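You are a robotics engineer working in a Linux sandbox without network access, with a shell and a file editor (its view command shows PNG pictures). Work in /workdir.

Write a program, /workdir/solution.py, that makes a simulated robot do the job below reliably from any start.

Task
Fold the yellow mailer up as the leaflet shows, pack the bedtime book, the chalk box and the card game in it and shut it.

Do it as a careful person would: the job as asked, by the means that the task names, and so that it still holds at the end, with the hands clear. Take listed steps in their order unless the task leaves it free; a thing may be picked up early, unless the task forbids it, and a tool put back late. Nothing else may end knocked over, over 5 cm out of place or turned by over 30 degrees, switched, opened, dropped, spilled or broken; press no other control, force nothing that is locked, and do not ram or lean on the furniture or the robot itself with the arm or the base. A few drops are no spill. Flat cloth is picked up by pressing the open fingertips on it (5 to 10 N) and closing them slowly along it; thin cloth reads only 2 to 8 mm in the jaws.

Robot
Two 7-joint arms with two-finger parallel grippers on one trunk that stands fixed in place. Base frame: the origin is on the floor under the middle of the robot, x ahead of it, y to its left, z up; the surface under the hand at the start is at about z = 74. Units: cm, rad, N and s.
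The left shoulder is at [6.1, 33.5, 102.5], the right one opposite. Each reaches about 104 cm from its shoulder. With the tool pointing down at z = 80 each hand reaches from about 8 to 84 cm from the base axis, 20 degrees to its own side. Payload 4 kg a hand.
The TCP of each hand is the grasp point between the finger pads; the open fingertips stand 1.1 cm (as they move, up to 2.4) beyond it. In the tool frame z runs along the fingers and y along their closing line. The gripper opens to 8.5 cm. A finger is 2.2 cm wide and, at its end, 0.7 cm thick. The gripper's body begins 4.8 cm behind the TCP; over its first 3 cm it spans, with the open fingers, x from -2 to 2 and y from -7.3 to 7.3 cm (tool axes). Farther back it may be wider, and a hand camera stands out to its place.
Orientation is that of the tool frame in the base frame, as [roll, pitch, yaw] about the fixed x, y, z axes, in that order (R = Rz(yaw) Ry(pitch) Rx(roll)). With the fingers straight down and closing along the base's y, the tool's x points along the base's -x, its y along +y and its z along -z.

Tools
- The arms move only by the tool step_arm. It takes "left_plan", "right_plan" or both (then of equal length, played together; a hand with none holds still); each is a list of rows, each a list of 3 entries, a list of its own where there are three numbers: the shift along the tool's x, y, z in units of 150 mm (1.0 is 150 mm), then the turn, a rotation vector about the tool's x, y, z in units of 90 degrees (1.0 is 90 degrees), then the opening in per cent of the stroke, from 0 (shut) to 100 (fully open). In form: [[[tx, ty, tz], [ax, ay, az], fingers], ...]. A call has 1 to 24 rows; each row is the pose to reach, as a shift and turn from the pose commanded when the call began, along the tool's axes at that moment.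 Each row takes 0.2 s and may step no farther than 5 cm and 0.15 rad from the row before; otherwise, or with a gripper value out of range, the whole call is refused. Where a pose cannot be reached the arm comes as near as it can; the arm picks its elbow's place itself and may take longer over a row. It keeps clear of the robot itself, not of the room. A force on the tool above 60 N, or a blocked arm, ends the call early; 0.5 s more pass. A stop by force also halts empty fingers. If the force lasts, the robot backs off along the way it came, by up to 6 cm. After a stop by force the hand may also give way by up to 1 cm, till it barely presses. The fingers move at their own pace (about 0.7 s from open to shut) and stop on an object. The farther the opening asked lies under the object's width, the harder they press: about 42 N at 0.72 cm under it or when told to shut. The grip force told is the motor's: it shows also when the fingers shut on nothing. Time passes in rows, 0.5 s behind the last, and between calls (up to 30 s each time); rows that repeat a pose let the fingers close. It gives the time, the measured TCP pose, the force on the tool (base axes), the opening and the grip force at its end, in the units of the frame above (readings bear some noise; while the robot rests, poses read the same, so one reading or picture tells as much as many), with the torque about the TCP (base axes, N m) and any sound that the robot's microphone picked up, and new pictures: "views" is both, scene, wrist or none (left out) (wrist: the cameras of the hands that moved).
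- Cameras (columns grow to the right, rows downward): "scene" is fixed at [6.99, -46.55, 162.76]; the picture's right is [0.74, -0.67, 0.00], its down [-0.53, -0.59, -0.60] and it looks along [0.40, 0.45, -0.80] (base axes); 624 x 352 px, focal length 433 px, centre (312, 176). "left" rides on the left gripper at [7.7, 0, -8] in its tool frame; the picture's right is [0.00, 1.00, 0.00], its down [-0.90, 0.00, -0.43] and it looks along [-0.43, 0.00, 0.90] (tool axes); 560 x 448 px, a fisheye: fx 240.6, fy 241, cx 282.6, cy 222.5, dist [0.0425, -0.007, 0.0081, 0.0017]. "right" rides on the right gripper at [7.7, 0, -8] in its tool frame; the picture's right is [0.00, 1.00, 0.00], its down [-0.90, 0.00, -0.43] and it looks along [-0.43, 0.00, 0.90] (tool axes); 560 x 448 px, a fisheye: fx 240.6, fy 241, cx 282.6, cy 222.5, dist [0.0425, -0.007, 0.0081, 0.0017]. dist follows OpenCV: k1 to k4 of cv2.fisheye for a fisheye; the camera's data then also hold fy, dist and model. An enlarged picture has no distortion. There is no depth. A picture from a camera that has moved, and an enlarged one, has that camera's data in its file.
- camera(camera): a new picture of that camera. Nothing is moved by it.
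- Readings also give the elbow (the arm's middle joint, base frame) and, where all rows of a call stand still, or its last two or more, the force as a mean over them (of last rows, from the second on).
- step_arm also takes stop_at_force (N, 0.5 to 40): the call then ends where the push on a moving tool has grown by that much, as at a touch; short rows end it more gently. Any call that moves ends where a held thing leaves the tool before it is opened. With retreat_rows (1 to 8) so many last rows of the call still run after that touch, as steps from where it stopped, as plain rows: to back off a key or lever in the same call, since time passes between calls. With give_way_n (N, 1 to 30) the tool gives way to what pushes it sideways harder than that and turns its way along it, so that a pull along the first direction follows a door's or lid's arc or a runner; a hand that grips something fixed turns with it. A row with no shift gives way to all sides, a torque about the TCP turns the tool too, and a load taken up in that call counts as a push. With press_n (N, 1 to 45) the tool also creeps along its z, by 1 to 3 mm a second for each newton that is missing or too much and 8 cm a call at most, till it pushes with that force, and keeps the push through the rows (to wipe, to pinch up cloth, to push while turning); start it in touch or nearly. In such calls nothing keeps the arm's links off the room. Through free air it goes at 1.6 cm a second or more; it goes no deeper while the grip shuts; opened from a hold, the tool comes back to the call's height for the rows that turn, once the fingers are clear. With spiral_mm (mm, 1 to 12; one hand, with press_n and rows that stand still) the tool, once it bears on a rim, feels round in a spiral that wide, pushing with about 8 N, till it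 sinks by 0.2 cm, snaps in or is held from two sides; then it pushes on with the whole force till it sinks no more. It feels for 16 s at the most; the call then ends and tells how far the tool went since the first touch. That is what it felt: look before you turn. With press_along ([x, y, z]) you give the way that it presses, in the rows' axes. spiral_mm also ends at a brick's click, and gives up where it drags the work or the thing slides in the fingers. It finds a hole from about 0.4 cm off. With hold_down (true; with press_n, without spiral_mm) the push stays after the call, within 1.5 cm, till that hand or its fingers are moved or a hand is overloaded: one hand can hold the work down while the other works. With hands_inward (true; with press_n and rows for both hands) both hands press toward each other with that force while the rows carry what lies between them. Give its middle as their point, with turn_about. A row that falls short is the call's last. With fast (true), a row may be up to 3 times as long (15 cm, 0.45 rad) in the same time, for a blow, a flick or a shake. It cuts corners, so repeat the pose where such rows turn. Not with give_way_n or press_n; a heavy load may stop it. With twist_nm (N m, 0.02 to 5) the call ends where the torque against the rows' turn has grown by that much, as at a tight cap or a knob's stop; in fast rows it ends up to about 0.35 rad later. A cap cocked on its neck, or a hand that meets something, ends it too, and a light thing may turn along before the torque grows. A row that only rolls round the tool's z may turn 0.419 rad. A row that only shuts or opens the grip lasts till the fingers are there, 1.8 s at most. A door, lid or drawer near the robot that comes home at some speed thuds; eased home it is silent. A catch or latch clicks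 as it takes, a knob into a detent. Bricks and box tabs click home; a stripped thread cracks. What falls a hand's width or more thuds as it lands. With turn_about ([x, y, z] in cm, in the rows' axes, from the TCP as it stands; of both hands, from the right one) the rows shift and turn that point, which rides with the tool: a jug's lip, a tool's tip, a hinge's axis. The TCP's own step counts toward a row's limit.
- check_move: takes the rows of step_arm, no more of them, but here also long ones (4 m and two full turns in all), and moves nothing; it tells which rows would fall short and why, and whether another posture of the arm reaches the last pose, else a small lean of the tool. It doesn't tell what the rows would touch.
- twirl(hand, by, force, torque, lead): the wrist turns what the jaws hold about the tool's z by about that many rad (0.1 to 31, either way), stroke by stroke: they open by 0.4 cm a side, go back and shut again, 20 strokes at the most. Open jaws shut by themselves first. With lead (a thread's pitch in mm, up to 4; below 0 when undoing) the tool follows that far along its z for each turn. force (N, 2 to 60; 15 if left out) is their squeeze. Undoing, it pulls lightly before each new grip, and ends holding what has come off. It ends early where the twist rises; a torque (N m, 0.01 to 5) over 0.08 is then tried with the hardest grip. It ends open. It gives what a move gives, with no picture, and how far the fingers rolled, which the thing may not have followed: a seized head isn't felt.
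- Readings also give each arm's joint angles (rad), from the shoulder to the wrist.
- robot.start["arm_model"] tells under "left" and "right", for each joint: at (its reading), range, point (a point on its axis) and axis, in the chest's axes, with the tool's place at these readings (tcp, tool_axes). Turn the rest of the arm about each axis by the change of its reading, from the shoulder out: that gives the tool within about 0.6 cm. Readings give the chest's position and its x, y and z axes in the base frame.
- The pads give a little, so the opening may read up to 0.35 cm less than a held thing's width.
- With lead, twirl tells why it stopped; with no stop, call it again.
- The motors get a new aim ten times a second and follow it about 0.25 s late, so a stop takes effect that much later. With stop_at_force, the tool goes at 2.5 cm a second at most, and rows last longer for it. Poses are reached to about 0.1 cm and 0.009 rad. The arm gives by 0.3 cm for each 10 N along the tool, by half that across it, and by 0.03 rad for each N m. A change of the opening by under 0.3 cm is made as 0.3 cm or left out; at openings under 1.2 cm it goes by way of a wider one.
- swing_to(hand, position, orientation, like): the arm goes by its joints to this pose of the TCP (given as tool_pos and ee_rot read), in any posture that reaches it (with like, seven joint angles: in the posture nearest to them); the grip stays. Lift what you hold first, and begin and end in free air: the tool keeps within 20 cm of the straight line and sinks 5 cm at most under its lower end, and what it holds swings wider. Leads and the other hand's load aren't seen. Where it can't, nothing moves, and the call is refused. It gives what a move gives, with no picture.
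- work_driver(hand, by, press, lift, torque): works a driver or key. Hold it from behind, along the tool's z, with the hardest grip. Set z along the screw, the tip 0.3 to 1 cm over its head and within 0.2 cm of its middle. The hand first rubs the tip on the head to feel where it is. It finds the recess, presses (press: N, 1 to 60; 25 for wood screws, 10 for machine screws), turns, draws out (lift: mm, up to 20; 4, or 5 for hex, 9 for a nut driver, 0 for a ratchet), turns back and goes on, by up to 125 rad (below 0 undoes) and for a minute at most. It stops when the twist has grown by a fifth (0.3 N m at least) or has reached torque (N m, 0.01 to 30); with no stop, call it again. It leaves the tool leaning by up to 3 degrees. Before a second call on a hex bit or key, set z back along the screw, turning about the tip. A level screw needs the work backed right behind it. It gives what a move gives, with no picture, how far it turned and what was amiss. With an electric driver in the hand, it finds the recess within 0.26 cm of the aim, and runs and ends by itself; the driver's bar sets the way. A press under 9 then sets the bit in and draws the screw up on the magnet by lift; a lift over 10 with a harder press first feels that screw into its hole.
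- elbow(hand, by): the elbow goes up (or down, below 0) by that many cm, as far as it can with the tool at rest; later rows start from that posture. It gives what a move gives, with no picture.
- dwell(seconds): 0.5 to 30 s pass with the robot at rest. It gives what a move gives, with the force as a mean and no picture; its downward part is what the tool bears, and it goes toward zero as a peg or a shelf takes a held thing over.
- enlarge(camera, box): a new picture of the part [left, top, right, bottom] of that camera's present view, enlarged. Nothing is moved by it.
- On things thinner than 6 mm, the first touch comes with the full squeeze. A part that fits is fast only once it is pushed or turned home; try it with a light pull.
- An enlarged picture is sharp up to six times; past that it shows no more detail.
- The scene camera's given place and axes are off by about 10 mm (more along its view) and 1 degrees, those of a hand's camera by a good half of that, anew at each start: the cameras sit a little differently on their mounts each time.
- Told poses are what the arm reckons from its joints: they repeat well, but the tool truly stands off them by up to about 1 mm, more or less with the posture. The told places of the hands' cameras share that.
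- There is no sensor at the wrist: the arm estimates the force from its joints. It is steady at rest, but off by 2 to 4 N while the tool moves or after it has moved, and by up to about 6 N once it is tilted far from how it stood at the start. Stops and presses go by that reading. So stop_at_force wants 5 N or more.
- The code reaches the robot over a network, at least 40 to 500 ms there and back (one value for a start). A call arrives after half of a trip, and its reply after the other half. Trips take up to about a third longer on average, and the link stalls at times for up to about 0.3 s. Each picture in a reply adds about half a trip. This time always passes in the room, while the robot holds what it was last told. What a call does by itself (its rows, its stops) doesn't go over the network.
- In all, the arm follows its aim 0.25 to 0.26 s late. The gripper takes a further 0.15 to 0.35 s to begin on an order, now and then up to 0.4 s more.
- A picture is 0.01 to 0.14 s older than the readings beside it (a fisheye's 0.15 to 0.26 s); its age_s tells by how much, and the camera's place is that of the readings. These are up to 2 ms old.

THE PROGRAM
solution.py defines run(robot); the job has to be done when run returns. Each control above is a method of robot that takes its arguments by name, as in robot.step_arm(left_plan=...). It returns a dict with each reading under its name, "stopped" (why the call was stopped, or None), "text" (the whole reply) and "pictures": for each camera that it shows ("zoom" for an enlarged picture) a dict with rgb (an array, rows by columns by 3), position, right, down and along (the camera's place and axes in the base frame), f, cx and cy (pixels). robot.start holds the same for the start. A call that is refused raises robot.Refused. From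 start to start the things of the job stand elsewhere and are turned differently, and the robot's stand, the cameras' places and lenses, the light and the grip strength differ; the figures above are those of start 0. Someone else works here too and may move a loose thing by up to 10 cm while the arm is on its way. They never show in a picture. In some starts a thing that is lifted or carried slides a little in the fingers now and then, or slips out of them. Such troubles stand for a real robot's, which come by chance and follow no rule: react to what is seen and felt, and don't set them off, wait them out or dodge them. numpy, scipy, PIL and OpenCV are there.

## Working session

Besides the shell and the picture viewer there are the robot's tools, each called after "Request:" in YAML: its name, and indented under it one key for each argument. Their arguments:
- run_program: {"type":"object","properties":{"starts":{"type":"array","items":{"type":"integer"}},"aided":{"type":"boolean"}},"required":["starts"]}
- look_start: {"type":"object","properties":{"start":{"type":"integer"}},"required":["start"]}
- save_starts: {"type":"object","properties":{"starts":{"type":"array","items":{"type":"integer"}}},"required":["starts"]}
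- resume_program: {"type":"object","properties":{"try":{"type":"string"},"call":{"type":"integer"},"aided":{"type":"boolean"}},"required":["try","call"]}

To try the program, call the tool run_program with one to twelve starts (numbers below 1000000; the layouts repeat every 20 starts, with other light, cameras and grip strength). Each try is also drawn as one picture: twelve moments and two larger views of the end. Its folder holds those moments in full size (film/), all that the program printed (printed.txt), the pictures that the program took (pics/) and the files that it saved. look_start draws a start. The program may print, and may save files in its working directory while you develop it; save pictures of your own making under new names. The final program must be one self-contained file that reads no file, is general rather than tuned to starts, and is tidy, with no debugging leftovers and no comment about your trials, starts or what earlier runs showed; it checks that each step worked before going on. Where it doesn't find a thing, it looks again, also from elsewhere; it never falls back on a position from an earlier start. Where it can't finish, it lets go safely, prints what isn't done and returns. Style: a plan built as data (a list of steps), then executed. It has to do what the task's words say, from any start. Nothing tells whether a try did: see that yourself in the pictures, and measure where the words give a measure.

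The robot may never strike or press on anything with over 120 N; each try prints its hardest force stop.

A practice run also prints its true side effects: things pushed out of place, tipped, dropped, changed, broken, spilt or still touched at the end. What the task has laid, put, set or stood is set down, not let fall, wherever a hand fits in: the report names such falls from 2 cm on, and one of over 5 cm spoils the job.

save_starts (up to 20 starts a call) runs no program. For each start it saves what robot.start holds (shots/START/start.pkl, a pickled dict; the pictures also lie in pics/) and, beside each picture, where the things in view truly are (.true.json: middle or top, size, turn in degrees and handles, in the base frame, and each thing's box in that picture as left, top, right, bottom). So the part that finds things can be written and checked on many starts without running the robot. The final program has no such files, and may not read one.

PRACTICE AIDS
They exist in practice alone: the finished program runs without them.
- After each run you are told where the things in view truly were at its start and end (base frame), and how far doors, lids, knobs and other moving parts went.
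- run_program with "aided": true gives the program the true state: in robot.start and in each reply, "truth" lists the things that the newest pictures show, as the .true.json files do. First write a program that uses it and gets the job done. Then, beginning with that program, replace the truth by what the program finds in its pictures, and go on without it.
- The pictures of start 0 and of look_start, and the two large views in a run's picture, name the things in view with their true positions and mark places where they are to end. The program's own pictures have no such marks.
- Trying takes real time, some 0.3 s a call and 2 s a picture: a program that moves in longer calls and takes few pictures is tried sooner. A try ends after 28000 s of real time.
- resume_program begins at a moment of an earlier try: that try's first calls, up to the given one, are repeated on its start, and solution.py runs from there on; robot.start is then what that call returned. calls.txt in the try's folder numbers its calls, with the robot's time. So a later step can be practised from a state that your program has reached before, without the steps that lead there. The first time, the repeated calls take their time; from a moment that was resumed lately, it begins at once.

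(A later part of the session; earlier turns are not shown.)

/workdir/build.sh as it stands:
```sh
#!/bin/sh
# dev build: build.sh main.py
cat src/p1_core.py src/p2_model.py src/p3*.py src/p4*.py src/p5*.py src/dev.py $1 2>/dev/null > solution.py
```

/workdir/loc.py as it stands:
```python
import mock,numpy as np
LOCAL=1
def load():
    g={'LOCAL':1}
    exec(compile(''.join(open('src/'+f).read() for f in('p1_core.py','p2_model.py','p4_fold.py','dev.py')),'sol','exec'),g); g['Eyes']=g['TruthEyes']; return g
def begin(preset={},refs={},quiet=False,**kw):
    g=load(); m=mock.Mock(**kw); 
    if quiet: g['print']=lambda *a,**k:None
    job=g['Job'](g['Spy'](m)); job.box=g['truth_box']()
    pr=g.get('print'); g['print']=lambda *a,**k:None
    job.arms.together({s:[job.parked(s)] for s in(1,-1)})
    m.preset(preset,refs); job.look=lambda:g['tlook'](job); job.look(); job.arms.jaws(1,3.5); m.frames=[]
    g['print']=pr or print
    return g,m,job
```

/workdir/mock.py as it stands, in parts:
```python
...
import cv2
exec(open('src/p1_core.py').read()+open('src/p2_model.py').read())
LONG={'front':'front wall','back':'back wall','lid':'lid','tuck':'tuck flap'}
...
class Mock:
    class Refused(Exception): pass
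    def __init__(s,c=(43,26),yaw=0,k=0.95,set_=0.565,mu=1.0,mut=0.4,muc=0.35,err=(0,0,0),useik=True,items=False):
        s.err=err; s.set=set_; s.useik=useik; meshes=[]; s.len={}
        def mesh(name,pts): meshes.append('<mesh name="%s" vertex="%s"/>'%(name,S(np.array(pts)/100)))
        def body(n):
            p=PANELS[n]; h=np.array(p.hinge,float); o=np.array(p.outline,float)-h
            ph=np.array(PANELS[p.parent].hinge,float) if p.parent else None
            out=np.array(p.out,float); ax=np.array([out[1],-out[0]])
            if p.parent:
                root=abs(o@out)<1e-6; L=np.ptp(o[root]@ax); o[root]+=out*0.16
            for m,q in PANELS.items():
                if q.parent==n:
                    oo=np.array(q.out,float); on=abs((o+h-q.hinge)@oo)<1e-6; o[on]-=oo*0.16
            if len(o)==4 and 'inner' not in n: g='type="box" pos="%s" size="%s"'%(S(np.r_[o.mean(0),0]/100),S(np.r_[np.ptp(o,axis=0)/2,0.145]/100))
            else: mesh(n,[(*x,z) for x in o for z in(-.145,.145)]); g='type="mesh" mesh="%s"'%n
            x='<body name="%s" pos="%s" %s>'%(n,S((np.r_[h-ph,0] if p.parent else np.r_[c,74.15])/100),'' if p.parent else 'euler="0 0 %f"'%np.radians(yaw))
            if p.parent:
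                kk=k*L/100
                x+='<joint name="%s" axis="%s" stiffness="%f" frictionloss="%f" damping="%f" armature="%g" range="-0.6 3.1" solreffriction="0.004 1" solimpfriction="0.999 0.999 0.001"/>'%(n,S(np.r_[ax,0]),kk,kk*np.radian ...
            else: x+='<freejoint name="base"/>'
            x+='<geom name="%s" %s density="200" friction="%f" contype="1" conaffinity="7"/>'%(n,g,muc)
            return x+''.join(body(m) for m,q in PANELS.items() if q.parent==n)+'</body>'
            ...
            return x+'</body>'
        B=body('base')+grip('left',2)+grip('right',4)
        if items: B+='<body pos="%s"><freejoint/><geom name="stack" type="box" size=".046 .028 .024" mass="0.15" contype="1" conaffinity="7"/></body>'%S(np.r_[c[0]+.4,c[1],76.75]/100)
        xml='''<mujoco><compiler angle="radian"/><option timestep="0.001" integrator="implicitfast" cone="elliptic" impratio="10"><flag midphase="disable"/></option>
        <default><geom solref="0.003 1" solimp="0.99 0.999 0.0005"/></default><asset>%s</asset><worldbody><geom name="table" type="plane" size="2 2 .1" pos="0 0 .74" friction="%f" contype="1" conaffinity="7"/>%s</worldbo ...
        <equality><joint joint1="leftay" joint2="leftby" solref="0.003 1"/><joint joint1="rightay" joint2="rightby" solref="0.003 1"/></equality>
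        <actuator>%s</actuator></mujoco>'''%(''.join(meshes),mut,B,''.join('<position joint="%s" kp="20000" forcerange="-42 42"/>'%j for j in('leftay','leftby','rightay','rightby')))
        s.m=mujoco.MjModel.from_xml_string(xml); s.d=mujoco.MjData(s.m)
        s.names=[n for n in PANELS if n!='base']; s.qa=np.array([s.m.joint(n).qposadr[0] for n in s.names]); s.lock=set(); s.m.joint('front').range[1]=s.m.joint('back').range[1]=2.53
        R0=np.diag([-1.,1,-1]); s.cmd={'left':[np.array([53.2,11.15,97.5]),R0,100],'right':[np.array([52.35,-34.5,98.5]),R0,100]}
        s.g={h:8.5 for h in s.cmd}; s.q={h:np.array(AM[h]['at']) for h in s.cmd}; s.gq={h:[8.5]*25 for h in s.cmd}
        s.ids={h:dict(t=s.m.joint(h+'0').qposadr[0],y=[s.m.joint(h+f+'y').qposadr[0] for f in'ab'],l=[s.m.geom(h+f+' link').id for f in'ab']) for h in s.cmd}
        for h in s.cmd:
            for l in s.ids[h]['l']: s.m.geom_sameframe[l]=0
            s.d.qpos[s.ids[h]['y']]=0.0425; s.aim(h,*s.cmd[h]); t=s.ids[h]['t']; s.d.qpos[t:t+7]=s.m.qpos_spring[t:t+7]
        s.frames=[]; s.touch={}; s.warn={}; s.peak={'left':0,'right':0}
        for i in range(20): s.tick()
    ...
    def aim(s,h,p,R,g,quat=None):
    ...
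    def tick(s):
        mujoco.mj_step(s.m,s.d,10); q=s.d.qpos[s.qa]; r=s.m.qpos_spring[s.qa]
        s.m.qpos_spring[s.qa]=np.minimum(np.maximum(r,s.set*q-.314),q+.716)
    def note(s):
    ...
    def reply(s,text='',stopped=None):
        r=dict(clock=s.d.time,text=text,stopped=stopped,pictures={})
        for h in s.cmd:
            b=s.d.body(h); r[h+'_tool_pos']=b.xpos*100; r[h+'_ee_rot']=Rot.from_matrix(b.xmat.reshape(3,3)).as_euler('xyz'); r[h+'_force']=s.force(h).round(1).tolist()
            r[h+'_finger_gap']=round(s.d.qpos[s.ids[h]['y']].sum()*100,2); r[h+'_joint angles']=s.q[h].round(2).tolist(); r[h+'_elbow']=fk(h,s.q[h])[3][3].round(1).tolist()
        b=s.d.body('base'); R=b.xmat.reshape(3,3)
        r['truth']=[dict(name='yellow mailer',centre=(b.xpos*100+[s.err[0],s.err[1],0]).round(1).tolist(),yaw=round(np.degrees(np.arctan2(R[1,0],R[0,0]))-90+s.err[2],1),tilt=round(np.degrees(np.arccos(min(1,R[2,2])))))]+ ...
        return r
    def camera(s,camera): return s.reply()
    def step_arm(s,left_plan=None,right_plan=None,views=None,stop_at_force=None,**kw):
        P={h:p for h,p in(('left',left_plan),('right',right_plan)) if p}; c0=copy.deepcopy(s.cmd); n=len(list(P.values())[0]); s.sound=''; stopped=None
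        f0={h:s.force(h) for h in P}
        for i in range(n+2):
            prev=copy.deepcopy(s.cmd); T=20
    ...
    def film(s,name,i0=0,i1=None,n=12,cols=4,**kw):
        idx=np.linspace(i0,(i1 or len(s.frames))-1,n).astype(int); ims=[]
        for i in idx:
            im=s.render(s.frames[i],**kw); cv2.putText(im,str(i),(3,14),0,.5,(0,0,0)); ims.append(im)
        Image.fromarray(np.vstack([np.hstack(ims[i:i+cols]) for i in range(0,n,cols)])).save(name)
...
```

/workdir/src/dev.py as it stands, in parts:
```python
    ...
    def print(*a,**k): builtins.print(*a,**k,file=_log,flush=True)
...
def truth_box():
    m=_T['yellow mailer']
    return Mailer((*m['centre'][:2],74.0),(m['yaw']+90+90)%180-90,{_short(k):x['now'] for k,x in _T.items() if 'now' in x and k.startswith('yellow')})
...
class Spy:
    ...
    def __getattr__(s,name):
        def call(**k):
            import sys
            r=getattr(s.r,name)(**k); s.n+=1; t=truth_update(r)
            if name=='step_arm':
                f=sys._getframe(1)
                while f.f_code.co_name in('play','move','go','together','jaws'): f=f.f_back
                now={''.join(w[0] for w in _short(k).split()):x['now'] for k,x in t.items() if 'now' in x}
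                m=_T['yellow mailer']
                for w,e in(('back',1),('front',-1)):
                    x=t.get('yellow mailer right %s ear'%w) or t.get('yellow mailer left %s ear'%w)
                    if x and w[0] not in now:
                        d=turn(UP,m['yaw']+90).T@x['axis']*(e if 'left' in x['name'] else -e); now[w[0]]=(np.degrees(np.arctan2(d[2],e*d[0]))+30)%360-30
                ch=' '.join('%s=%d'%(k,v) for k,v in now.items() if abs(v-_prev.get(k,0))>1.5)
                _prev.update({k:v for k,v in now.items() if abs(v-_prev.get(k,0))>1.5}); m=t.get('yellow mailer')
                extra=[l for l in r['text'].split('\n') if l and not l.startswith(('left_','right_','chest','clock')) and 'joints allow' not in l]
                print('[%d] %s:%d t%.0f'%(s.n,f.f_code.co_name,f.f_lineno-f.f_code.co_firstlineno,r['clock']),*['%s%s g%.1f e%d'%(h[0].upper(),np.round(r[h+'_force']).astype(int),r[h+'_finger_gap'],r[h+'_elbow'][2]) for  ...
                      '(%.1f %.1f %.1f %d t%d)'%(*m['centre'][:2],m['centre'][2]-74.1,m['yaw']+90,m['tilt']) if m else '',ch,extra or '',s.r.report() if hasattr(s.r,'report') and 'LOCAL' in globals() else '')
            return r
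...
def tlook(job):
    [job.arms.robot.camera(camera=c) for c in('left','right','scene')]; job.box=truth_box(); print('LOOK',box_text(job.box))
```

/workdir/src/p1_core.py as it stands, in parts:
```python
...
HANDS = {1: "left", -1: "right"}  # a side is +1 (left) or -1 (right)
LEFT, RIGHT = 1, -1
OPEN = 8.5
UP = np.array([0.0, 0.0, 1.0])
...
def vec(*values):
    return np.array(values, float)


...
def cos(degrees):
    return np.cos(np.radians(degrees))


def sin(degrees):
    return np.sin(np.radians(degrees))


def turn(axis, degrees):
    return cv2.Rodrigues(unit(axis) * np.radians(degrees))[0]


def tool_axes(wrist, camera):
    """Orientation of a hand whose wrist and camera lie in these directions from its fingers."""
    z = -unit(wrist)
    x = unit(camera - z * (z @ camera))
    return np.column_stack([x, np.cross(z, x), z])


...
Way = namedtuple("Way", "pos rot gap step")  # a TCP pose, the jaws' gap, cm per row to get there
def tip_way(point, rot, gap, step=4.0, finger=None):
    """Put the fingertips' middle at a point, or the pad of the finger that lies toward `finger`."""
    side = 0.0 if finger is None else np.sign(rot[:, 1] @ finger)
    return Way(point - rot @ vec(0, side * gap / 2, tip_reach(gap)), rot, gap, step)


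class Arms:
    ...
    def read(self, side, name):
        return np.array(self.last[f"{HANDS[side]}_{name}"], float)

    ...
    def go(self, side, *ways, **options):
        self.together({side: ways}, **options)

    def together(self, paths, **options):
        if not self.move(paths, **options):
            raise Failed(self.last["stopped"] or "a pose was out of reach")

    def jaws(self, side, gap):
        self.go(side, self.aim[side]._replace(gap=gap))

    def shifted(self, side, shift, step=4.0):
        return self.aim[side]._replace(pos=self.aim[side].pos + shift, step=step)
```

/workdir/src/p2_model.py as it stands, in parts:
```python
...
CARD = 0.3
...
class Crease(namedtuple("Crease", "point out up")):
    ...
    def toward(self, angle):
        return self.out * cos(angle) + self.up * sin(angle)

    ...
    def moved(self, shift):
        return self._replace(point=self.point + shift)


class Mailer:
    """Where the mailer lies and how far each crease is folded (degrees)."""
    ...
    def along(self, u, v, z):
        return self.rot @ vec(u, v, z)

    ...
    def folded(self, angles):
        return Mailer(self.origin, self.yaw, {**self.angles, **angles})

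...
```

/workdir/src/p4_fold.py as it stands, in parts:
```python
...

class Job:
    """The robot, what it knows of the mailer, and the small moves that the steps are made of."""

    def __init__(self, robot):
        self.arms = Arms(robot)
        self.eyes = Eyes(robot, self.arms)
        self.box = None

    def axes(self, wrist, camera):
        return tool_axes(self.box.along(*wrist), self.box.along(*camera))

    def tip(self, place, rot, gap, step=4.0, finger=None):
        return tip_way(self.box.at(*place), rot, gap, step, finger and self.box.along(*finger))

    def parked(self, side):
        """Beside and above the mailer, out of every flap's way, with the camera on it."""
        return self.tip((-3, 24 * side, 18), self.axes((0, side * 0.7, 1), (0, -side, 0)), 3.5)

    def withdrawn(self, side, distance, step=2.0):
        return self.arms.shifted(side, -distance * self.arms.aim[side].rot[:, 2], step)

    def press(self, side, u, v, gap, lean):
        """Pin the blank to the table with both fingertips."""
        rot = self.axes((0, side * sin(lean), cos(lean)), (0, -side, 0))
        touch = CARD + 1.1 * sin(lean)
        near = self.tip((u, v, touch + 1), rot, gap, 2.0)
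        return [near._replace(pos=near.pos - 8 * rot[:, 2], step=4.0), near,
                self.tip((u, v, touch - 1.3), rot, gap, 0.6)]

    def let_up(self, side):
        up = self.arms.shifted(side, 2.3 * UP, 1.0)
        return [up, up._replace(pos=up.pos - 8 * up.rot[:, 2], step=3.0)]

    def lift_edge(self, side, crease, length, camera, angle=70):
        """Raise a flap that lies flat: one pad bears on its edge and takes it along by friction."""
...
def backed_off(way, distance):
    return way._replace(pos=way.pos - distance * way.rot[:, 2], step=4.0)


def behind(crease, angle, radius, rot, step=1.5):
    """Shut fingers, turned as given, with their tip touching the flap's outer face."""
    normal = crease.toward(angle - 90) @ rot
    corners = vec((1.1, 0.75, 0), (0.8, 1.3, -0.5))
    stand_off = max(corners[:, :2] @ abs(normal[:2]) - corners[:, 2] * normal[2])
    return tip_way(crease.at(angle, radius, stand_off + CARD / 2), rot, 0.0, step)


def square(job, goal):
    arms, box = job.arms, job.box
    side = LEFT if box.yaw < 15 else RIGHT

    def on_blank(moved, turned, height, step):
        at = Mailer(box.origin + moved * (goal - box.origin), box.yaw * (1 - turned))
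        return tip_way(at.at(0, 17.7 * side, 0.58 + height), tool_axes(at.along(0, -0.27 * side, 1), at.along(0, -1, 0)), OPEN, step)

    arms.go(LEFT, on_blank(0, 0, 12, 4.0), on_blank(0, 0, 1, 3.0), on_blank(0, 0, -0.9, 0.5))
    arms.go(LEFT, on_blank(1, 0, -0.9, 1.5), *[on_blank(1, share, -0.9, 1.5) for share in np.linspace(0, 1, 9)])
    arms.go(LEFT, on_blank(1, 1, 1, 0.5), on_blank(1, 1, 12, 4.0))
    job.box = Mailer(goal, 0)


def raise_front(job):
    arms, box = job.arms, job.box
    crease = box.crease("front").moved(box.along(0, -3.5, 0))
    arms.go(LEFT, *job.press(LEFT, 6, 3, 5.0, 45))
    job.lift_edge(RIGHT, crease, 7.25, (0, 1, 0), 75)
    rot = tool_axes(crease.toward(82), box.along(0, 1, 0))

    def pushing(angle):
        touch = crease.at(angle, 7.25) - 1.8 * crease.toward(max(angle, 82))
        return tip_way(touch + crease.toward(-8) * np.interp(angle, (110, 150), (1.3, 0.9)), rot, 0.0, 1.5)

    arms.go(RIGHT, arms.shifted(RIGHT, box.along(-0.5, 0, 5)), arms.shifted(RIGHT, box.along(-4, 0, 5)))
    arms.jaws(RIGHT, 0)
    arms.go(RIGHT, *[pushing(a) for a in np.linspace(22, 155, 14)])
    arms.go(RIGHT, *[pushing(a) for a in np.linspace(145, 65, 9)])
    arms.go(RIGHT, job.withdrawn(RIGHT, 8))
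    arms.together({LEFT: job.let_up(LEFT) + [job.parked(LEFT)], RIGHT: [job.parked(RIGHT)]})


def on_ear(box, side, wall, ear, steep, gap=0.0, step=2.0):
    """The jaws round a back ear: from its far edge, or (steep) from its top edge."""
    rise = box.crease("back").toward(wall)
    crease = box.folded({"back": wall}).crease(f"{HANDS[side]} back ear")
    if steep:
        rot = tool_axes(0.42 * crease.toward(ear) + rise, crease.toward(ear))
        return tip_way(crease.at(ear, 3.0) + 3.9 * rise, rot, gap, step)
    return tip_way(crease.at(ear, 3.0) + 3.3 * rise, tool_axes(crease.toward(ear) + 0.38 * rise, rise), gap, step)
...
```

Request:
resume_program:
  try: "013_start9"
  call: 40
  aided: true

```text
start 9: the program ran to its end; ended at 159 s after 6 calls; force stops 0; side effects: parcel left roll is still touched; parcel left inner is still touched; picture: runs/016_start9/film.png
truly, at the start (base frame, cm): yellow mailer middle [47.4, 17.8, 74.1], turned -91.0 degrees; bedtime book middle [53.2, -14.7, 75.3], turned -48.0 degrees; yellow mailer inside top [47.8, 17.8, 74.3], turned -91.0 degrees; chalk box middle [59.1, -21.3, 75.3], turned -138.0 degrees; card game middle [65.0, -27.8, 75.3], turned -138.0 degrees; yellow mailer left outer wall middle [47.5, 31.3, 74.1], turned to 0.0 degrees (shut 90.0, open 0.0); yellow mailer back wall middle [57.2, 17.7, 74.1], turned to -0.0 degrees (shut 90.0, open 0.0); yellow mailer left back ear middle [57.2, 30.0, 74.1], turned to 0.0 degrees (shut 90.0, open 0.0); yellow mailer left wall top middle [47.6, 35.3, 74.1], turned to 0.0 degrees (shut 90.0, open 0.0); yellow mailer front wall middle [37.6, 17.9, 74.1], turned to 0.0 degrees (shut 90.0, open 0.0); yellow mailer left front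 ear middle [37.8, 30.2, 74.1], turned to -0.0 degrees (shut 90.0, open 0.0); yellow mailer left inner wall middle [47.6, 39.2, 74.1], turned to 0.0 degrees (shut 90.0, open 0.0); yellow mailer lid middle [66.8, 17.6, 74.1], turned to -0.0 degrees (shut 90.0, open 0.0); yellow mailer left lid wing middle [66.9, 29.1, 74.1], turned to 0.0 degrees (shut 90.0, open 0.0); yellow mailer right inner wall middle [47.2, -3.6, 74.1], turned to 0.0 degrees (shut 90.0, open 0.0); yellow mailer right outer wall middle [47.3, 4.3, 74.1], turned to 0.0 degrees (shut 90.0, open 0.0)
truly, at the end (base frame, cm): yellow mailer middle [46.7, 25.6, 74.2], turned -90.0 degrees; bedtime book middle [53.2, -14.7, 75.3], turned -48.0 degrees; yellow mailer inside top [47.1, 25.6, 74.3], turned -90.0 degrees; chalk box middle [59.1, -21.3, 75.3], turned -138.0 degrees; card game middle [65.0, -27.8, 75.3], turned -138.0 degrees; yellow mailer left wall top middle [46.7, 43.1, 74.1], turned to -0.4 degrees (shut 90.0, open 0.0); yellow mailer left inner wall middle [46.7, 47.0, 74.1], turned to 0.4 degrees (shut 90.0, open 0.0); yellow mailer left outer wall middle [46.7, 39.1, 74.2], turned to 0.0 degrees (shut 90.0, open 0.0); yellow mailer left front ear middle [40.0, 37.9, 77.6], turned to -6.0 degrees (shut 90.0, open 0.0); yellow mailer left back ear middle [54.1, 37.9, 77.5], turned to -8.6 degrees (shut 90.0, open 0.0); yellow mailer right front ear middle [40.1, 13.4, 77.6], turned to -4.5 degrees (shut 90.0, open 0.0); yellow mailer front wall middle [40.3, 25.6, 77.8], turned to 85.8 degrees (shut 90.0, open 0.0); yellow mailer left lid wing middle [56.0, 37.1, 87.1], turned to 0.2 degrees (shut 90.0, open 0.0); yellow mailer right outer wall middle [46.7, 12.1, 74.2], turned to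 0.0 degrees (shut 90.0, open 0.0); yellow mailer back wall middle [53.7, 25.6, 77.7], turned to 76.1 degrees (shut 90.0, open 0.0); yellow mailer right wall top middle [46.7, 8.1, 74.2], turned to 1.0 degrees (shut 90.0, open 0.0)
truly, parts that move: yellow mailer left outer wall turns from 90 (shut) to 0 (open) degrees: 0 at the start, 0 to 0 on the way, 0 at the end; yellow mailer back wall turns from 90 (shut) to 0 (open) degrees: -0 at the start, -0 to 76.1 on the way, 76.1 at the end; yellow mailer left back ear turns from 90 (shut) to 0 (open) degrees: 0 at the start, -8.6 to 0 on the way, -8.6 at the end; yellow mailer left wall top turns from 90 (shut) to 0 (open) degrees: 0 at the start, -0.4 to 0 on the way, -0.4 at the end; yellow mailer front wall turns from 90 (shut) to 0 (open) degrees: 0 at the start, 0 to 143.9 on the way, 85.8 at the end; yellow mailer left front ear turns from 90 (shut) to 0 (open) degrees: -0 at the start, -16.9 to -0 on the way, -6 at the end; yellow mailer left inner wall turns from 90 (shut) to 0 (open) degrees: 0 at the start, 0 to 0.4 on the way, 0.4 at the end; yellow mailer lid turns from 90 (shut) to 0 (open) degrees: -0 at the start, -0 to -0 on the way, -0 at the end
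```

```bash
cd /workdir && ./lg
```

```text
/workdir/runs/016_start9/ 05:57:47
[3] run:5 t159 R[-1 -2  0] g0.0 e136 (46.7 25.6 0.1 0 t0) lfe=-6 lbe=-8 rfe=-4 f=85 b=76  
LOOK (46.7 25.6 0.0) f=86 b=76 lfe=-6 lbe=-9 rfe=-4 rbe=-4
```

```bash
cd /workdir
python3 - <<'E'
s=open('mock.py').read()
s=s.replace("range=\"-0.6 3.1\"","range=\"-1.0 3.1\"").replace("; s.m.joint('front').range[1]=s.m.joint('back').range[1]=2.53","").replace("set_=0.565","set_=0.55")
s=s.replace("s.m.qpos_spring[s.qa]=np.minimum(np.maximum(r,s.set*q-.314),q+.716)","s.m.qpos_spring[s.qa]=r+(np.minimum(np.where(q-r>0.3,np.maximum(r,s.set*q),r),q+.5)-r)*0.01/1.7")
s=s.replace("    def camera(s,camera): return s.reply()","""    def camera(s,camera): return s.reply()
    def elbow(s,**k): return s.reply()
    def dwell(s,seconds):
        for i in range(int(seconds*100)): s.tick()
        s.note(); return s.reply()""")
open('mock.py','w').write(s)
s=open('src/dev.py').read()
s=s.replace("if name=='step_arm':","if name in('step_arm','dwell'):").replace("if h+'_plan' in k]","if h+'_plan' in k or name=='dwell']").replace("'together','jaws')","'together','jaws','wait')")
open('src/dev.py','w').write(s)
s=open('src/p1_core.py').read()
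s=s.replace("    def shifted(self","""    def wait(self, seconds):
        self.last = self.robot.dwell(seconds=seconds)

    def shifted(self""")
open('src/p1_core.py','w').write(s)
s=open('src/p4_fold.py').read()
s=s[:s.index("def square(")]+'''def square(job, goal):
    arms, box = job.arms, job.box

    def on_blank(side, share, height, step):
        at = Mailer(box.origin + share * (goal - box.origin), box.yaw * (0.5 - share))
        rot = tool_axes(at.along(0, side * sin(30), cos(30)), at.along(0, -side, 0))
        return tip_way(at.at(0, 11.5 * side, CARD + 0.55 + height), rot, 2.0, step)

    arms.together({side: [on_blank(side, 0, 8, 4.0), on_blank(side, 0, 1, 3.0), on_blank(side, 0, -0.7, 0.6)] for side in HANDS})
    arms.together({side: [on_blank(side, share, -0.7, 4.0) for share in np.linspace(0, 1, 18)] for side in HANDS})
    arms.together({side: [on_blank(side, 1, 1, 0.6), on_blank(side, 1, 10, 4.0)] for side in HANDS})
    job.box = Mailer(goal, 0)


def on_ear(box, wall, ear, gap=0.0, step=2.0):
    """The right jaws round the right back ear, from its far edge."""
    rise = box.crease("back").toward(wall)
    crease = box.folded({"back": wall}).crease("right back ear")
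    return tip_way(crease.at(ear, 3.0) + 3.3 * rise, tool_axes(crease.toward(ear) + 0.38 * rise, rise), gap, step)


def raise_back(job, fold=152):
    arms, box = job.arms, job.box
    arms.go(LEFT, *job.press(LEFT, 9.6, 3, 3.5, 30))
    job.lift_edge(RIGHT, box.crease("front").moved(box.along(0, -1, 0)), 7.25, (0, 1, 0), 75)
    arms.go(RIGHT, arms.shifted(RIGHT, box.along(-0.5, 0, 10)))
    job.lift_edge(RIGHT, box.crease("right back ear").moved(box.along(3.2, 0, 0)), 5.63, (1, 0, 0), 80)
    arms.go(RIGHT, on_ear(box, 0, 55, 3.5, 1.0))
    arms.jaws(RIGHT, 0)
    arms.go(LEFT, *job.let_up(LEFT), *job.press(LEFT, 0, 17.5, OPEN, 50))
    path = [on_ear(box, wall, np.interp(wall, (0, 20, 90, 130, 160), (55, 42, 0, -8, -35))) for wall in np.linspace(7, fold, 22)]
    arms.go(RIGHT, *path)
    arms.wait(SET_TIME)
    arms.go(RIGHT, *[on_ear(box, wall, np.interp(wall, (90, 130, 160), (0, -8, -35))) for wall in np.linspace(fold, 90, 10)])
    arms.jaws(RIGHT, 3.5)
    arms.go(RIGHT, job.withdrawn(RIGHT, 7), job.parked(RIGHT))


def raise_front(job, fold=162):
    arms, box = job.arms, job.box
    crease = box.crease("front")
    rot = tool_axes(crease.toward(82), box.along(0, 1, 0))

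    def pushing(angle, step=1.5):
        touch = crease.at(angle, 7.25) - 1.5 * crease.toward(max(angle, 82))
        return tip_way(touch + crease.toward(-8) * np.interp(angle, (110, 150), (1.3, 0.9)), rot, 0.0, step)

    first = pushing(22, 2.5)
    first = first._replace(pos=first.pos + crease.out)
    arms.go(RIGHT, backed_off(first, 12), first)
    arms.go(RIGHT, *[pushing(a) for a in np.linspace(22, fold, 15)])
    arms.wait(SET_TIME)
    arms.go(RIGHT, *[pushing(a) for a in np.linspace(fold, 75, 9)])
    arms.go(RIGHT, job.withdrawn(RIGHT, 8), job.parked(RIGHT))


def fold_ear(job, side, wall, fold=148):
    arms, box = job.arms, job.box.folded({"front": 90, "back": 90})
    crease = box.crease(f"{HANDS[side]} {wall} ear").moved(2.5 * UP)

    def pushing(angle, step=1.5):
        steep = 1.3 if wall == "front" else np.interp(angle, (20, 100), (0.6, 0.75))
        return behind(crease, angle, 4.2, tool_axes(crease.toward(np.interp(angle, (20, 100), (0, 24))) + steep * UP, UP), step)

    first = pushing(-35, 2.5)
    arms.go(side, backed_off(first, 10), first)
    arms.go(side, *[pushing(a) for a in np.linspace(-20, fold, 15)])
    arms.wait(SET_TIME)
    arms.go(side, *[pushing(a) for a in np.linspace(fold, 60, 8)], backed_off(pushing(60), 10))


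def on_front(job, side, box, gap, step):
    rot = tool_axes(box.along(0, side * sin(40), cos(40)), box.along(0, -side, 0))
    return tip_way(box.at(-6.15, 5 * side, 4.9), rot, gap, step)


def hold_front(job, side):
    arms = job.arms
    grip = on_front(job, side, job.box, 3.0, 1.5)
    arms.go(side, job.parked(side), grip._replace(pos=grip.pos + 6 * UP, step=4.0), grip)
    arms.jaws(side, 0)
    arms.go(-side, *job.let_up(-side), job.parked(-side))


def tilted(job, side, degrees):
    """The hand that holds the mailer, turned about the base's edge on its own side."""
    at, pivot, rot = job.arms.aim[side], job.box.at(0, 9.83 * side, 0), turn(job.box.along(-side, 0, 0), degrees)
    return Way(pivot + rot @ (at.pos - pivot), rot @ at.rot, at.gap, 0.3)


def roll_side(job, side):
    arms, box = job.arms, job.box
    hand = HANDS[side]
    root = box.crease(f"{hand} outer").moved(box.along(-0.5, 0, 0))

    def pushing(outer, inner, lean, gap, radius=3.8, step=1.5):
        touch = root.at(outer, 7.29) + 0.7 * root.toward((outer + inner) / 2) + radius * root.toward(inner)
        rot = job.axes((-0.27, side * sin(lean), cos(lean)), (-1, 0, 0))
        return tip_way(touch + CARD / 2 * root.toward(inner - 90), rot, gap, step, -root.out)

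    level = arms.aim[-side]._replace(step=0.3)
    first = pushing(4, 4, 45, 0, 9.5, 2.5)
    arms.together({-side: [tilted(job, -side, 7)], side: [first._replace(pos=first.pos + 10 * UP, step=4.0), first]})
    arms.go(side, pushing(7, 7, 45, 0, 4.6), pushing(10, 30, 45, 0, 4.2))
    arms.go(-side, level)
    arms.go(side, *[pushing(a, a + np.interp(a, (10, 90), (40, 70)), np.interp(a, (10, 90), (45, 0)), np.interp(a, (30, 70), (0, 5))) for a in range(10, 91, 10)])
    arms.go(side, *[pushing(92, inner, 0, gap, 3.8, 0.8) for inner, gap in ((170, 5), (180, 5), (190, 5), (200, 4.6), (210, 4.2), (220, 3.8), (228, 3.4))])
    rot = arms.aim[side].rot
    for gap in (2.6, 1.8, 1.3, 0.8):
        arms.go(side, job.tip((-0.5, side * (10.05 - gap / 2), 4.2), rot, gap), job.tip((-0.5, side * (10.05 - gap / 2), 4.2), rot, gap))
'''
s=s.replace("class Job:","SET_TIME = 6.0  # seconds for which a fold is held; card keeps about 0.6 of a held fold\n\n\nclass Job:")
open('src/p4_fold.py','w').write(s)
E
cat > t1.py <<'E'
from loc import *
g,m,job=begin(c=(48,15),yaw=40)
try:
    g['square'](job,g['vec'](43,26,74)); job.look()
    for f,*a in [('raise_back',),('raise_front',),('fold_ear',-1,'back'),('fold_ear',-1,'front'),('hold_front',-1),('fold_ear',1,'back'),('fold_ear',1,'front'),('roll_side',1)]:
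        g[f](job,*a); job.look()
except g['Failed'] as e: print('FAIL',e)
m.film('pics/m.png',n=12,i0=len(m.frames)-70,az=200,el=25,dist=55,at=[0,8,7])
E
time python3 t1.py 2>&1 | cut -c1-260
```

```text
[6] square:8 t8 L[ 0  0 16] g2.0 e131 R[ 0  0 16] g2.0 e121 (48.0 15.0 0.0 40 t0)   #13 La pad/L outer=4 Lb pad/L outer=4 Ra pad/R outer=4 Rb pad/R outer=4 {'left j4': np.float64(2.44)}
[7] square:9 t11 L[-3 -7 16] g2.0 e128 R[ 6 -3 16] g2.0 e131 (43.1 25.3 0.0 2 t0)   #33 La pad/L outer=14 Lb pad/L outer=24 Ra pad/R outer=16 Rb pad/R outer=25 
[8] square:10 t13 L[0 0 0] g2.0 e134 R[0 0 0] g2.0 e137 (43.0 25.5 0.0 1 t0)   #41 La pad/L outer=3 Rb pad/R outer=1 
LOOK (43.0 25.5 1.9) 
[12] raise_back:2 t16 L[ 0  0 30] g3.5 e128 (43.0 25.5 0.0 1 t0)   #54 La pad/back=8 Lb pad/back=8 
[13] lift_edge:7 t19 R[-8  0  6] g3.5 e125 (43.0 25.5 0.0 1 t0)   #70 La pad/back=8 Lb pad/back=8 Rb pad/table=5 Rb pad/front=6 
[14] lift_edge:9 t23 R[0 0 0] g3.5 e126 (43.4 25.5 0.0 2 t0) f=20  #89 Rb pad/table=0 Rb pad/front=16 La pad/back=10 Lb pad/back=9 
[15] raise_back:4 t24 R[0 0 0] g3.5 e130 (43.4 25.5 0.0 2 t0)   #94 La pad/back=10 Lb pad/back=9 
[16] lift_edge:7 t28 R[ 0 -7  6] g3.5 e123 (43.4 25.5 0.0 2 t0)   #117 La pad/back=10 Lb pad/back=9 Ra pad/table=5 Ra pad/R back ear=7 
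[17] lift_edge:9 t32 R[0 0 0] g3.5 e124 (43.4 25.5 0.0 2 t0) rbe=27  #135 Ra pad/table=1 La pad/back=10 Lb pad/back=9 Ra pad/R back ear=11 
[18] raise_back:6 t33 R[ 0 -1  0] g3.5 e117 (43.4 25.5 0.0 2 t0) rbe=37  #142 La pad/back=10 Lb pad/back=9 Ra pad/R back ear=3 
[19] raise_back:7 t34 R[0 0 1] g0.3 e117 (43.4 25.5 0.0 2 t0) rbe=55  #145 La pad/back=10 Lb pad/back=9 Ra pad/R back ear=13 Rb pad/R back ear=14 
[20] raise_back:8 t39 L[ 0  0 30] g8.5 e121 (43.4 25.6 0.0 2 t0)   #166 La pad/back=6 Lb pad/back=4 Ra pad/R back ear=17 Rb pad/R back ear=16 La pad/L inner=8 Lb pad/L inner=8 
[21] raise_back:10 t44 R[ 1  0 -1] g0.3 e105 (43.2 25.5 0.3 1 t1) b=83 l=-8 lt=-2 li=2 rbe=4  #192 Ra pad/R back ear=12 Rb pad/R back ear=12 La pad/L inner=8 Lb pad/L inner=8 
[22] raise_back:10 t47 R[ 2 -1  0] g0.3 e112 (43.0 25.5 0.2 0 t0) b=152 l=2 lbe=-17 rbe=-28  #208 Ra pad/R back ear=16 Rb pad/R back ear=22 La pad/L inner=8 Lb pad/L inner=8 L outer/L back ear=9 base/L back ear=15 
[23] raise_back:11 t53 L[ 0  0 30] g8.5 e121 R[ 1 -1  0] g0.3 e112 (42.9 25.5 0.3 0 t0) lo=-2  #209 base/L back ear=9 L outer/L back ear=2 Ra pad/R back ear=8 Rb pad/R back ear=8 La pad/L inner=8 Lb pad/L inner=8 
[24] raise_back:12 t56 R[-1  0  0] g0.3 e102 (43.1 25.5 0.3 0 t1) b=90 l=0 lbe=-9 lo=1 rbe=-1  #224 base/L back ear=9 L outer/L back ear=2 Ra pad/R back ear=19 Rb pad/R back ear=17 La pad/L inner=8 Lb pad/L inner=8 
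[25] raise_back:13 t57 R[0 0 0] g3.5 e102 (43.1 25.5 0.0 0 t0)   #227 La pad/L inner=8 Lb pad/L inner=8 
[26] raise_back:14 t59 R[0 0 0] g3.5 e139 (43.1 25.5 0.0 0 t0)   #238 La pad/L inner=8 Lb pad/L inner=8 
LOOK (43.1 25.5 0.9) f=19 b=90 lbe=-9 lt=-2 li=2
[30] raise_front:11 t62 R[0 0 0] g-0.0 e126 (43.1 25.5 0.0 0 t0)   #253 La pad/L inner=8 Lb pad/L inner=8 
[31] raise_front:12 t66 R[-2  0  8] g-0.0 e121 (43.2 25.5 0.0 1 t0) f=159 lfe=-21 rfe=-21  #270 Ra step/front=6 La pad/L inner=8 Lb pad/L inner=8 Ra pad/front=7 L outer/L front ear=9 R outer/R front ear=9 base/L front ear=25 base/R front ear=26 
[32] raise_front:13 t72 L[ 0  0 30] g8.5 e121 R[-1  0  6] g-0.0 e121 (43.2 25.5 0.0 1 t0)   #271 base/L front ear=29 base/R front ear=29 Ra pad/front=5 L outer/L front ear=6 R outer/R front ear=6 La pad/L inner=8 Lb pad/L inner=8 
[33] raise_front:14 t74 R[0 0 0] g0.0 e126 (43.2 25.5 0.0 1 t0) f=97 lfe=-9 rfe=-9  #282 base/L front ear=29 base/R front ear=29 Ra pad/front=5 L outer/L front ear=6 R outer/R front ear=6 La pad/L inner=8 Lb pad/L inner=8 Ra step/front=2 
[34] raise_front:15 t76 R[0 0 0] g3.5 e139 (43.2 25.5 0.0 1 t0)   #295 La pad/L inner=8 Lb pad/L inner=8 
LOOK (43.2 25.5 1.3) f=97 b=89 lfe=-9 lbe=-9 lt=-2 li=2 rfe=-9
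[38] fold_ear:9 t79 R[0 0 0] g-0.0 e111 (43.2 25.5 0.0 1 t0)   #306 La pad/L inner=8 Lb pad/L inner=8 
[39] fold_ear:10 t82 R[-1 -4  0] g0.0 e107 (43.1 25.6 0.1 1 t0) f=95 b=88 rbe=145  #323 La pad/L inner=8 Lb pad/L inner=8 Rb step/R back ear=1 Rb pad/R back ear=2 Ra pad/R back ear=6 
[40] fold_ear:11 t88 L[ 0  1 30] g8.5 e121 R[ 0 -2  0] g0.0 e107 (43.2 25.6 0.1 1 t0)   #324 Ra pad/R back ear=2 La pad/L inner=8 Lb pad/L inner=8 
[41] fold_ear:12 t91 R[0 0 0] g-0.0 e116 (43.2 25.6 0.0 1 t0) f=91 b=86 rbe=88  #337 Ra pad/R back ear=2 La pad/L inner=8 Lb pad/L inner=8 Rb link/R front ear=1 Rb pad/R back ear=0 
LOOK (43.2 25.6 1.4) f=91 b=86 lfe=-9 lbe=-8 lt=-2 li=2 rfe=-9 rbe=88
[45] fold_ear:9 t92 R[0 0 0] g0.0 e127 (43.2 25.6 0.0 1 t0)   #346 La pad/L inner=8 Lb pad/L inner=8 
[46] fold_ear:10 t96 R[ 1 -5  1] g0.0 e124 (43.4 25.7 0.1 1 t0) rfe=147 rbe=95  #363 La pad/L inner=8 Lb pad/L inner=8 Ra step/R front ear=4 R outer/R front ear=7 Ra pad/R front ear=5 Rb pad/R front ear=4 Ra link/R back ear=1 
[47] fold_ear:11 t102 L[ 0  2 30] g8.5 e121 R[ 0 -3  0] g0.0 e124 (43.3 25.7 0.1 1 t0)   #364 Rb pad/R front ear=2 Ra link/R back ear=1 La pad/L inner=8 Lb pad/L inner=8 
[48] fold_ear:12 t104 R[0 0 0] g-0.0 e133 (43.3 25.7 0.0 1 t0) f=87 rfe=90 rbe=88  #377 Rb pad/R front ear=2 Ra link/R back ear=1 La pad/L inner=8 Lb pad/L inner=8 Ra pad/R front ear=0 
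LOOK (43.3 25.7 1.6) f=87 b=86 lfe=-8 lbe=-8 lt=-2 li=2 rfe=90 rbe=88
[52] hold_front:3 t107 R[0 0 0] g3.0 e128 (43.3 25.7 0.0 1 t0) lbe=-7  #392 La pad/L inner=8 Lb pad/L inner=8 
[53] hold_front:4 t108 R[0 0 0] g0.3 e128 (43.3 25.7 0.0 1 t0) f=90  #395 Ra pad/front=6 Rb pad/front=6 La pad/L inner=8 Lb pad/L inner=8 
[54] hold_front:5 t111 L[0 0 0] g3.5 e136 (43.3 25.7 0.0 1 t0)   #407 Ra pad/front=6 Rb pad/front=6 La pad/L inner=3 Lb pad/L inner=3 
LOOK (43.3 25.7 1.6) f=90 b=86 lfe=-8 lbe=-7 lt=-2 li=2 rfe=90 rbe=88
[58] fold_ear:9 t113 L[0 0 0] g0.0 e116 (43.3 25.7 0.0 1 t0)   #418 Ra pad/front=6 Rb pad/front=6 
[59] fold_ear:10 t116 L[0 4 0] g0.0 e121 (43.4 25.3 0.1 0 t0) b=89 l=2 lbe=137  #435 Ra pad/front=12 Rb pad/front=11 La step/L back ear=1 La pad/L back ear=2 base/R back ear=0 Lb pad/L back ear=4 
[60] fold_ear:11 t122 L[0 3 0] g0.0 e121 R[ 0 -3  0] g0.3 e128 (43.4 25.4 0.0 0 t0) lfe=-7 lbe=139  #436 Ra pad/front=10 Rb pad/front=9 Lb pad/L back ear=2 
[61] fold_ear:12 t125 L[0 0 0] g-0.0 e123 (43.3 25.6 0.0 1 t0) lfe=-10 lbe=86  #449 Ra pad/front=10 Rb pad/front=9 Lb pad/L back ear=2 La pad/L back ear=0 
LOOK (43.3 25.6 1.5) f=90 b=88 l=2 lfe=-10 lbe=86 lt=-2 li=2 rfe=89 rbe=87
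[65] fold_ear:9 t127 L[0 0 0] g-0.0 e130 (43.3 25.6 0.0 1 t0)   #458 Ra pad/front=6 Rb pad/front=6 
[66] fold_ear:10 t130 L[0 5 0] g0.0 e127 (43.3 25.3 0.1 1 t0) lfe=143 lbe=93  #475 Ra pad/front=11 Rb pad/front=9 Lb step/L front ear=1 Lb pad/L front ear=3 La pad/L front ear=4 Lb link/L back ear=1 
[67] fold_ear:11 t136 L[0 3 0] g0.0 e127 R[ 0 -4  0] g0.3 e128 (43.3 25.4 0.1 1 t0) lbe=95  #476 Ra pad/front=7 Rb pad/front=7 La pad/L front ear=2 Lb link/L back ear=1 
[68] fold_ear:12 t139 L[0 0 0] g-0.0 e130 (43.3 25.6 0.0 1 t0) b=87 lfe=88 lbe=86  #489 Ra pad/front=7 Rb pad/front=7 La pad/L front ear=2 Lb link/L back ear=1 Lb fol/L back ear=2 Lb pad/L front ear=1 
LOOK (43.3 25.6 1.6) f=90 b=87 l=2 lfe=88 lbe=86 lt=-2 li=2 rfe=89 rbe=87
[72] roll_side:12 t142 L[0 0 0] g0.0 e92 R[0 0 0] g0.3 e122 (43.3 25.6 1.2 1 t7) rfe=88 ro=7  #506 Ra pad/front=6 Rb pad/front=6 {'left j7': np.float64(3.05)}
[73] roll_side:13 t144 L[0 3 1] g-0.0 e94 (43.3 25.2 1.0 1 t6) lo=-4 lt=18 li=19  #514 Ra pad/front=7 Rb pad/front=7 Lb fol/L inner=6 {'left j7': np.float64(2.95)}
[74] roll_side:14 t145 R[ 0 -1  1] g0.3 e128 (43.3 25.6 0.1 1 t0) lo=10  #520 Ra pad/front=6 Rb pad/front=6 Lb fol/L inner=1 Lb step/L inner=0 
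[75] roll_side:15 t149 L[0 1 1] g5.0 e129 (43.3 25.5 0.0 1 t0) lfe=90 lbe=90 lo=90 lt=44 li=30  #540 Ra pad/front=6 Rb pad/front=6 Lb step/L inner=2 L outer/L back ear=1 L outer/L front ear=0 Lb pad/L inner=2 
[76] roll_side:16 t151 L[0 3 5] g3.4 e128 (43.3 25.5 0.0 1 t0) lt=73 li=66 rbe=86  #550 Ra pad/front=6 Rb pad/front=6 L outer/L front ear=1 L outer/L back ear=1 Lb pad/L inner=3 La pad/L outer=5 
[77] roll_side:19 t152 L[0 0 3] g2.6 e128 (43.3 25.6 0.0 1 t0) lt=80 li=76  #554 Ra pad/front=6 Rb pad/front=6 L outer/L front ear=0 L outer/L back ear=1 L top/L back ear=7 La pad/L outer=2 Lb pad/L inner=3 
[78] roll_side:19 t153 L[0 0 2] g1.8 e128 (43.3 25.7 0.0 1 t0) li=86  #558 Ra pad/front=6 Rb pad/front=6 L outer/L front ear=0 L outer/L back ear=1 L back ear/L inner=3 Lb pad/L inner=3 L top/L back ear=1 La pad/L outer=2 
[79] roll_side:19 t153 L[0 0 2] g1.3 e129 (43.3 25.7 0.0 1 t0) lt=83 li=92  #562 Ra pad/front=6 Rb pad/front=6 L outer/L front ear=0 L outer/L back ear=1 L back ear/L inner=2 La pad/L outer=2 Lb pad/L inner=3 L top/L back ear=1 
[80] roll_side:19 t154 L[0 0 1] g1.0 e129 (43.3 25.7 0.0 1 t0) lt=89 ['sound: click'] #566 Ra pad/front=6 Rb pad/front=6 L outer/L front ear=0 L front ear/L inner=2 L outer/L back ear=1 L back ear/L inner=0 La pad/L outer=11 Lb pad/L inner=7 L top/L back ear=1
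LOOK (43.3 25.7 1.6) f=90 b=87 lfe=90 lbe=90 lo=89 lt=89 li=92 rfe=88 rbe=86 ro=6
real	0m23.025s
user	0m22.855s
sys	0m0.148s
```

```bash
cd /workdir && cat > e.py <<'E'
Eyes=TruthEyes
def run(robot):
    job=Job(Spy(robot)); job.box=truth_box(); a=job.arms
    try:
        square(job,vec(np.clip(job.box.origin[0],43,46),26,74)); a.together({s:[job.parked(s)] for s in HANDS}); tlook(job)
        for f,*x in [(raise_back,),(raise_front,),(fold_ear,-1,'back'),(fold_ear,-1,'front'),(hold_front,-1),(fold_ear,1,'back'),(fold_ear,1,'front'),(roll_side,1)]:
            f(job,*x); tlook(job)
    except Failed as e: print('FAIL',e)
E
sed -i "s/for c in('left','right','scene')/for c in('left','right')/" src/dev.py; ./build.sh e.py
```

```text
(no output)
```

Request:
run_program:
  starts: [1]
  aided: true

```text
start 1: the program ran to its end; ended at 196 s after 71 calls; force stops 0; side effects: parcel front is still touched; parcel left side is still touched; parcel left inner is still touched; picture: runs/017_start1/film.png
truly, at the start (base frame, cm): yellow mailer middle [44.3, 11.9, 74.1], turned -119.0 degrees; bedtime book middle [53.2, -39.5, 75.3], turned 109.0 degrees; yellow mailer inside top [44.6, 11.7, 74.3], turned -119.0 degrees; chalk box middle [50.3, -31.2, 75.3], turned 19.0 degrees; card game middle [47.4, -22.9, 75.3], turned 19.0 degrees; yellow mailer back wall middle [52.9, 7.2, 74.1], turned to -0.0 degrees (shut 90.0, open 0.0); gift tray middle [50.3, -31.2, 74.5], turned 19.0 degrees; yellow mailer front wall middle [35.7, 16.6, 74.1], turned to 0.0 degrees (shut 90.0, open 0.0); yellow mailer right outer wall middle [37.8, 0.0, 74.1], turned to 0.0 degrees (shut 90.0, open 0.0); yellow mailer left outer wall middle [50.7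, 23.8, 74.1], turned to 0.0 degrees (shut 90.0, open 0.0); yellow mailer right back ear middle [46.9, -3.5, 74.1], turned to 0.0 degrees (shut 90.0, open 0.0); yellow mailer left back ear middle [58.6, 18.1, 74.1], turned to 0.0 degrees (shut 90.0, open 0.0); yellow mailer right front ear middle [29.9, 5.8, 74.1], turned to -0.0 degrees (shut 90.0, open 0.0); yellow mailer left front ear middle [41.6, 27.3, 74.1], turned to -0.0 degrees (shut 90.0, open 0.0); yellow mailer right wall top middle [35.9, -3.5, 74.1], turned to 0.0 degrees (shut 90.0, open 0.0); yellow mailer left wall top middle [52.6, 27.3, 74.1], turned to 0.0 degrees (shut 90.0, open 0.0)
truly, at the end (base frame, cm): yellow mailer middle [44.6, 24.5, 74.2], turned -98.0 degrees; bedtime book middle [53.2, -39.5, 75.3], turned 109.0 degrees; yellow mailer inside top [45.0, 24.4, 74.3], turned -98.0 degrees; chalk box middle [50.3, -31.2, 75.3], turned 19.0 degrees; card game middle [47.4, -22.9, 75.3], turned 19.0 degrees; yellow mailer left wall top middle [46.0, 34.1, 81.8], turned to 32.0 degrees (shut 90.0, open 0.0); yellow mailer left inner wall middle [45.6, 31.6, 79.3], turned to 107.4 degrees (shut 90.0, open 0.0); yellow mailer left outer wall middle [46.0, 34.3, 77.8], turned to 89.3 degrees (shut 90.0, open 0.0); yellow mailer left front ear middle [42.6, 34.4, 77.7], turned to 89.5 degrees (shut 90.0, open 0.0); yellow mailer right front ear middle [39.8, 15.3, 77.7], turned to 83.5 degrees (shut 90.0, open 0.0); yellow mailer left back ear middle [50.3, 33.3, 78.3], turned to 89.3 degrees (shut 90.0, open 0.0); yellow mailer front wall middle [38.5, 25.4, 77.8], turned to 89.4 degrees (shut 90.0, open 0.0); yellow mailer right outer wall middle [42.7, 11.1, 74.2], turned to 0.4 degrees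 (shut 90.0, open 0.0); yellow mailer right back ear middle [47.6, 14.1, 78.3], turned to 81.0 degrees (shut 90.0, open 0.0); yellow mailer back wall middle [51.6, 23.5, 77.7], turned to 75.0 degrees (shut 90.0, open 0.0); yellow mailer left lid wing middle [55.7, 34.5, 87.0], turned to 0.1 degrees (shut 90.0, open 0.0)
truly, parts that move: yellow mailer back wall turns from 90 (shut) to 0 (open) degrees: -0 at the start, -0.1 to 89.8 on the way, 75 at the end; yellow mailer front wall turns from 90 (shut) to 0 (open) degrees: 0 at the start, 0 to 148.5 on the way, 89.4 at the end; yellow mailer right outer wall turns from 90 (shut) to 0 (open) degrees: 0 at the start, -0.3 to 6.5 on the way, 0.4 at the end; yellow mailer left outer wall turns from 90 (shut) to 0 (open) degrees: 0 at the start, -1.8 to 90.4 on the way, 89.3 at the end; yellow mailer right back ear turns from 90 (shut) to 0 (open) degrees: 0 at the start, -27.3 to 138.3 on the way, 81 at the end; yellow mailer left back ear turns from 90 (shut) to 0 (open) degrees: 0 at the start, -21.2 to 138.5 on the way, 89.3 at the end; yellow mailer right front ear turns from 90 (shut) to 0 (open) degrees: -0 at the start, -27.8 to 143.3 on the way, 83.5 at the end; yellow mailer left front ear turns from 90 (shut) to 0 (open) degrees: -0 at the start, -27.8 to 146.3 on the way, 89.5 at the end
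```

```bash
cd /workdir && ./lg 100 170
```

```text
/workdir/runs/002_start1/ 06:06:05cut: /workdir/runs/002_start1//log.txt: No such file or directory
```

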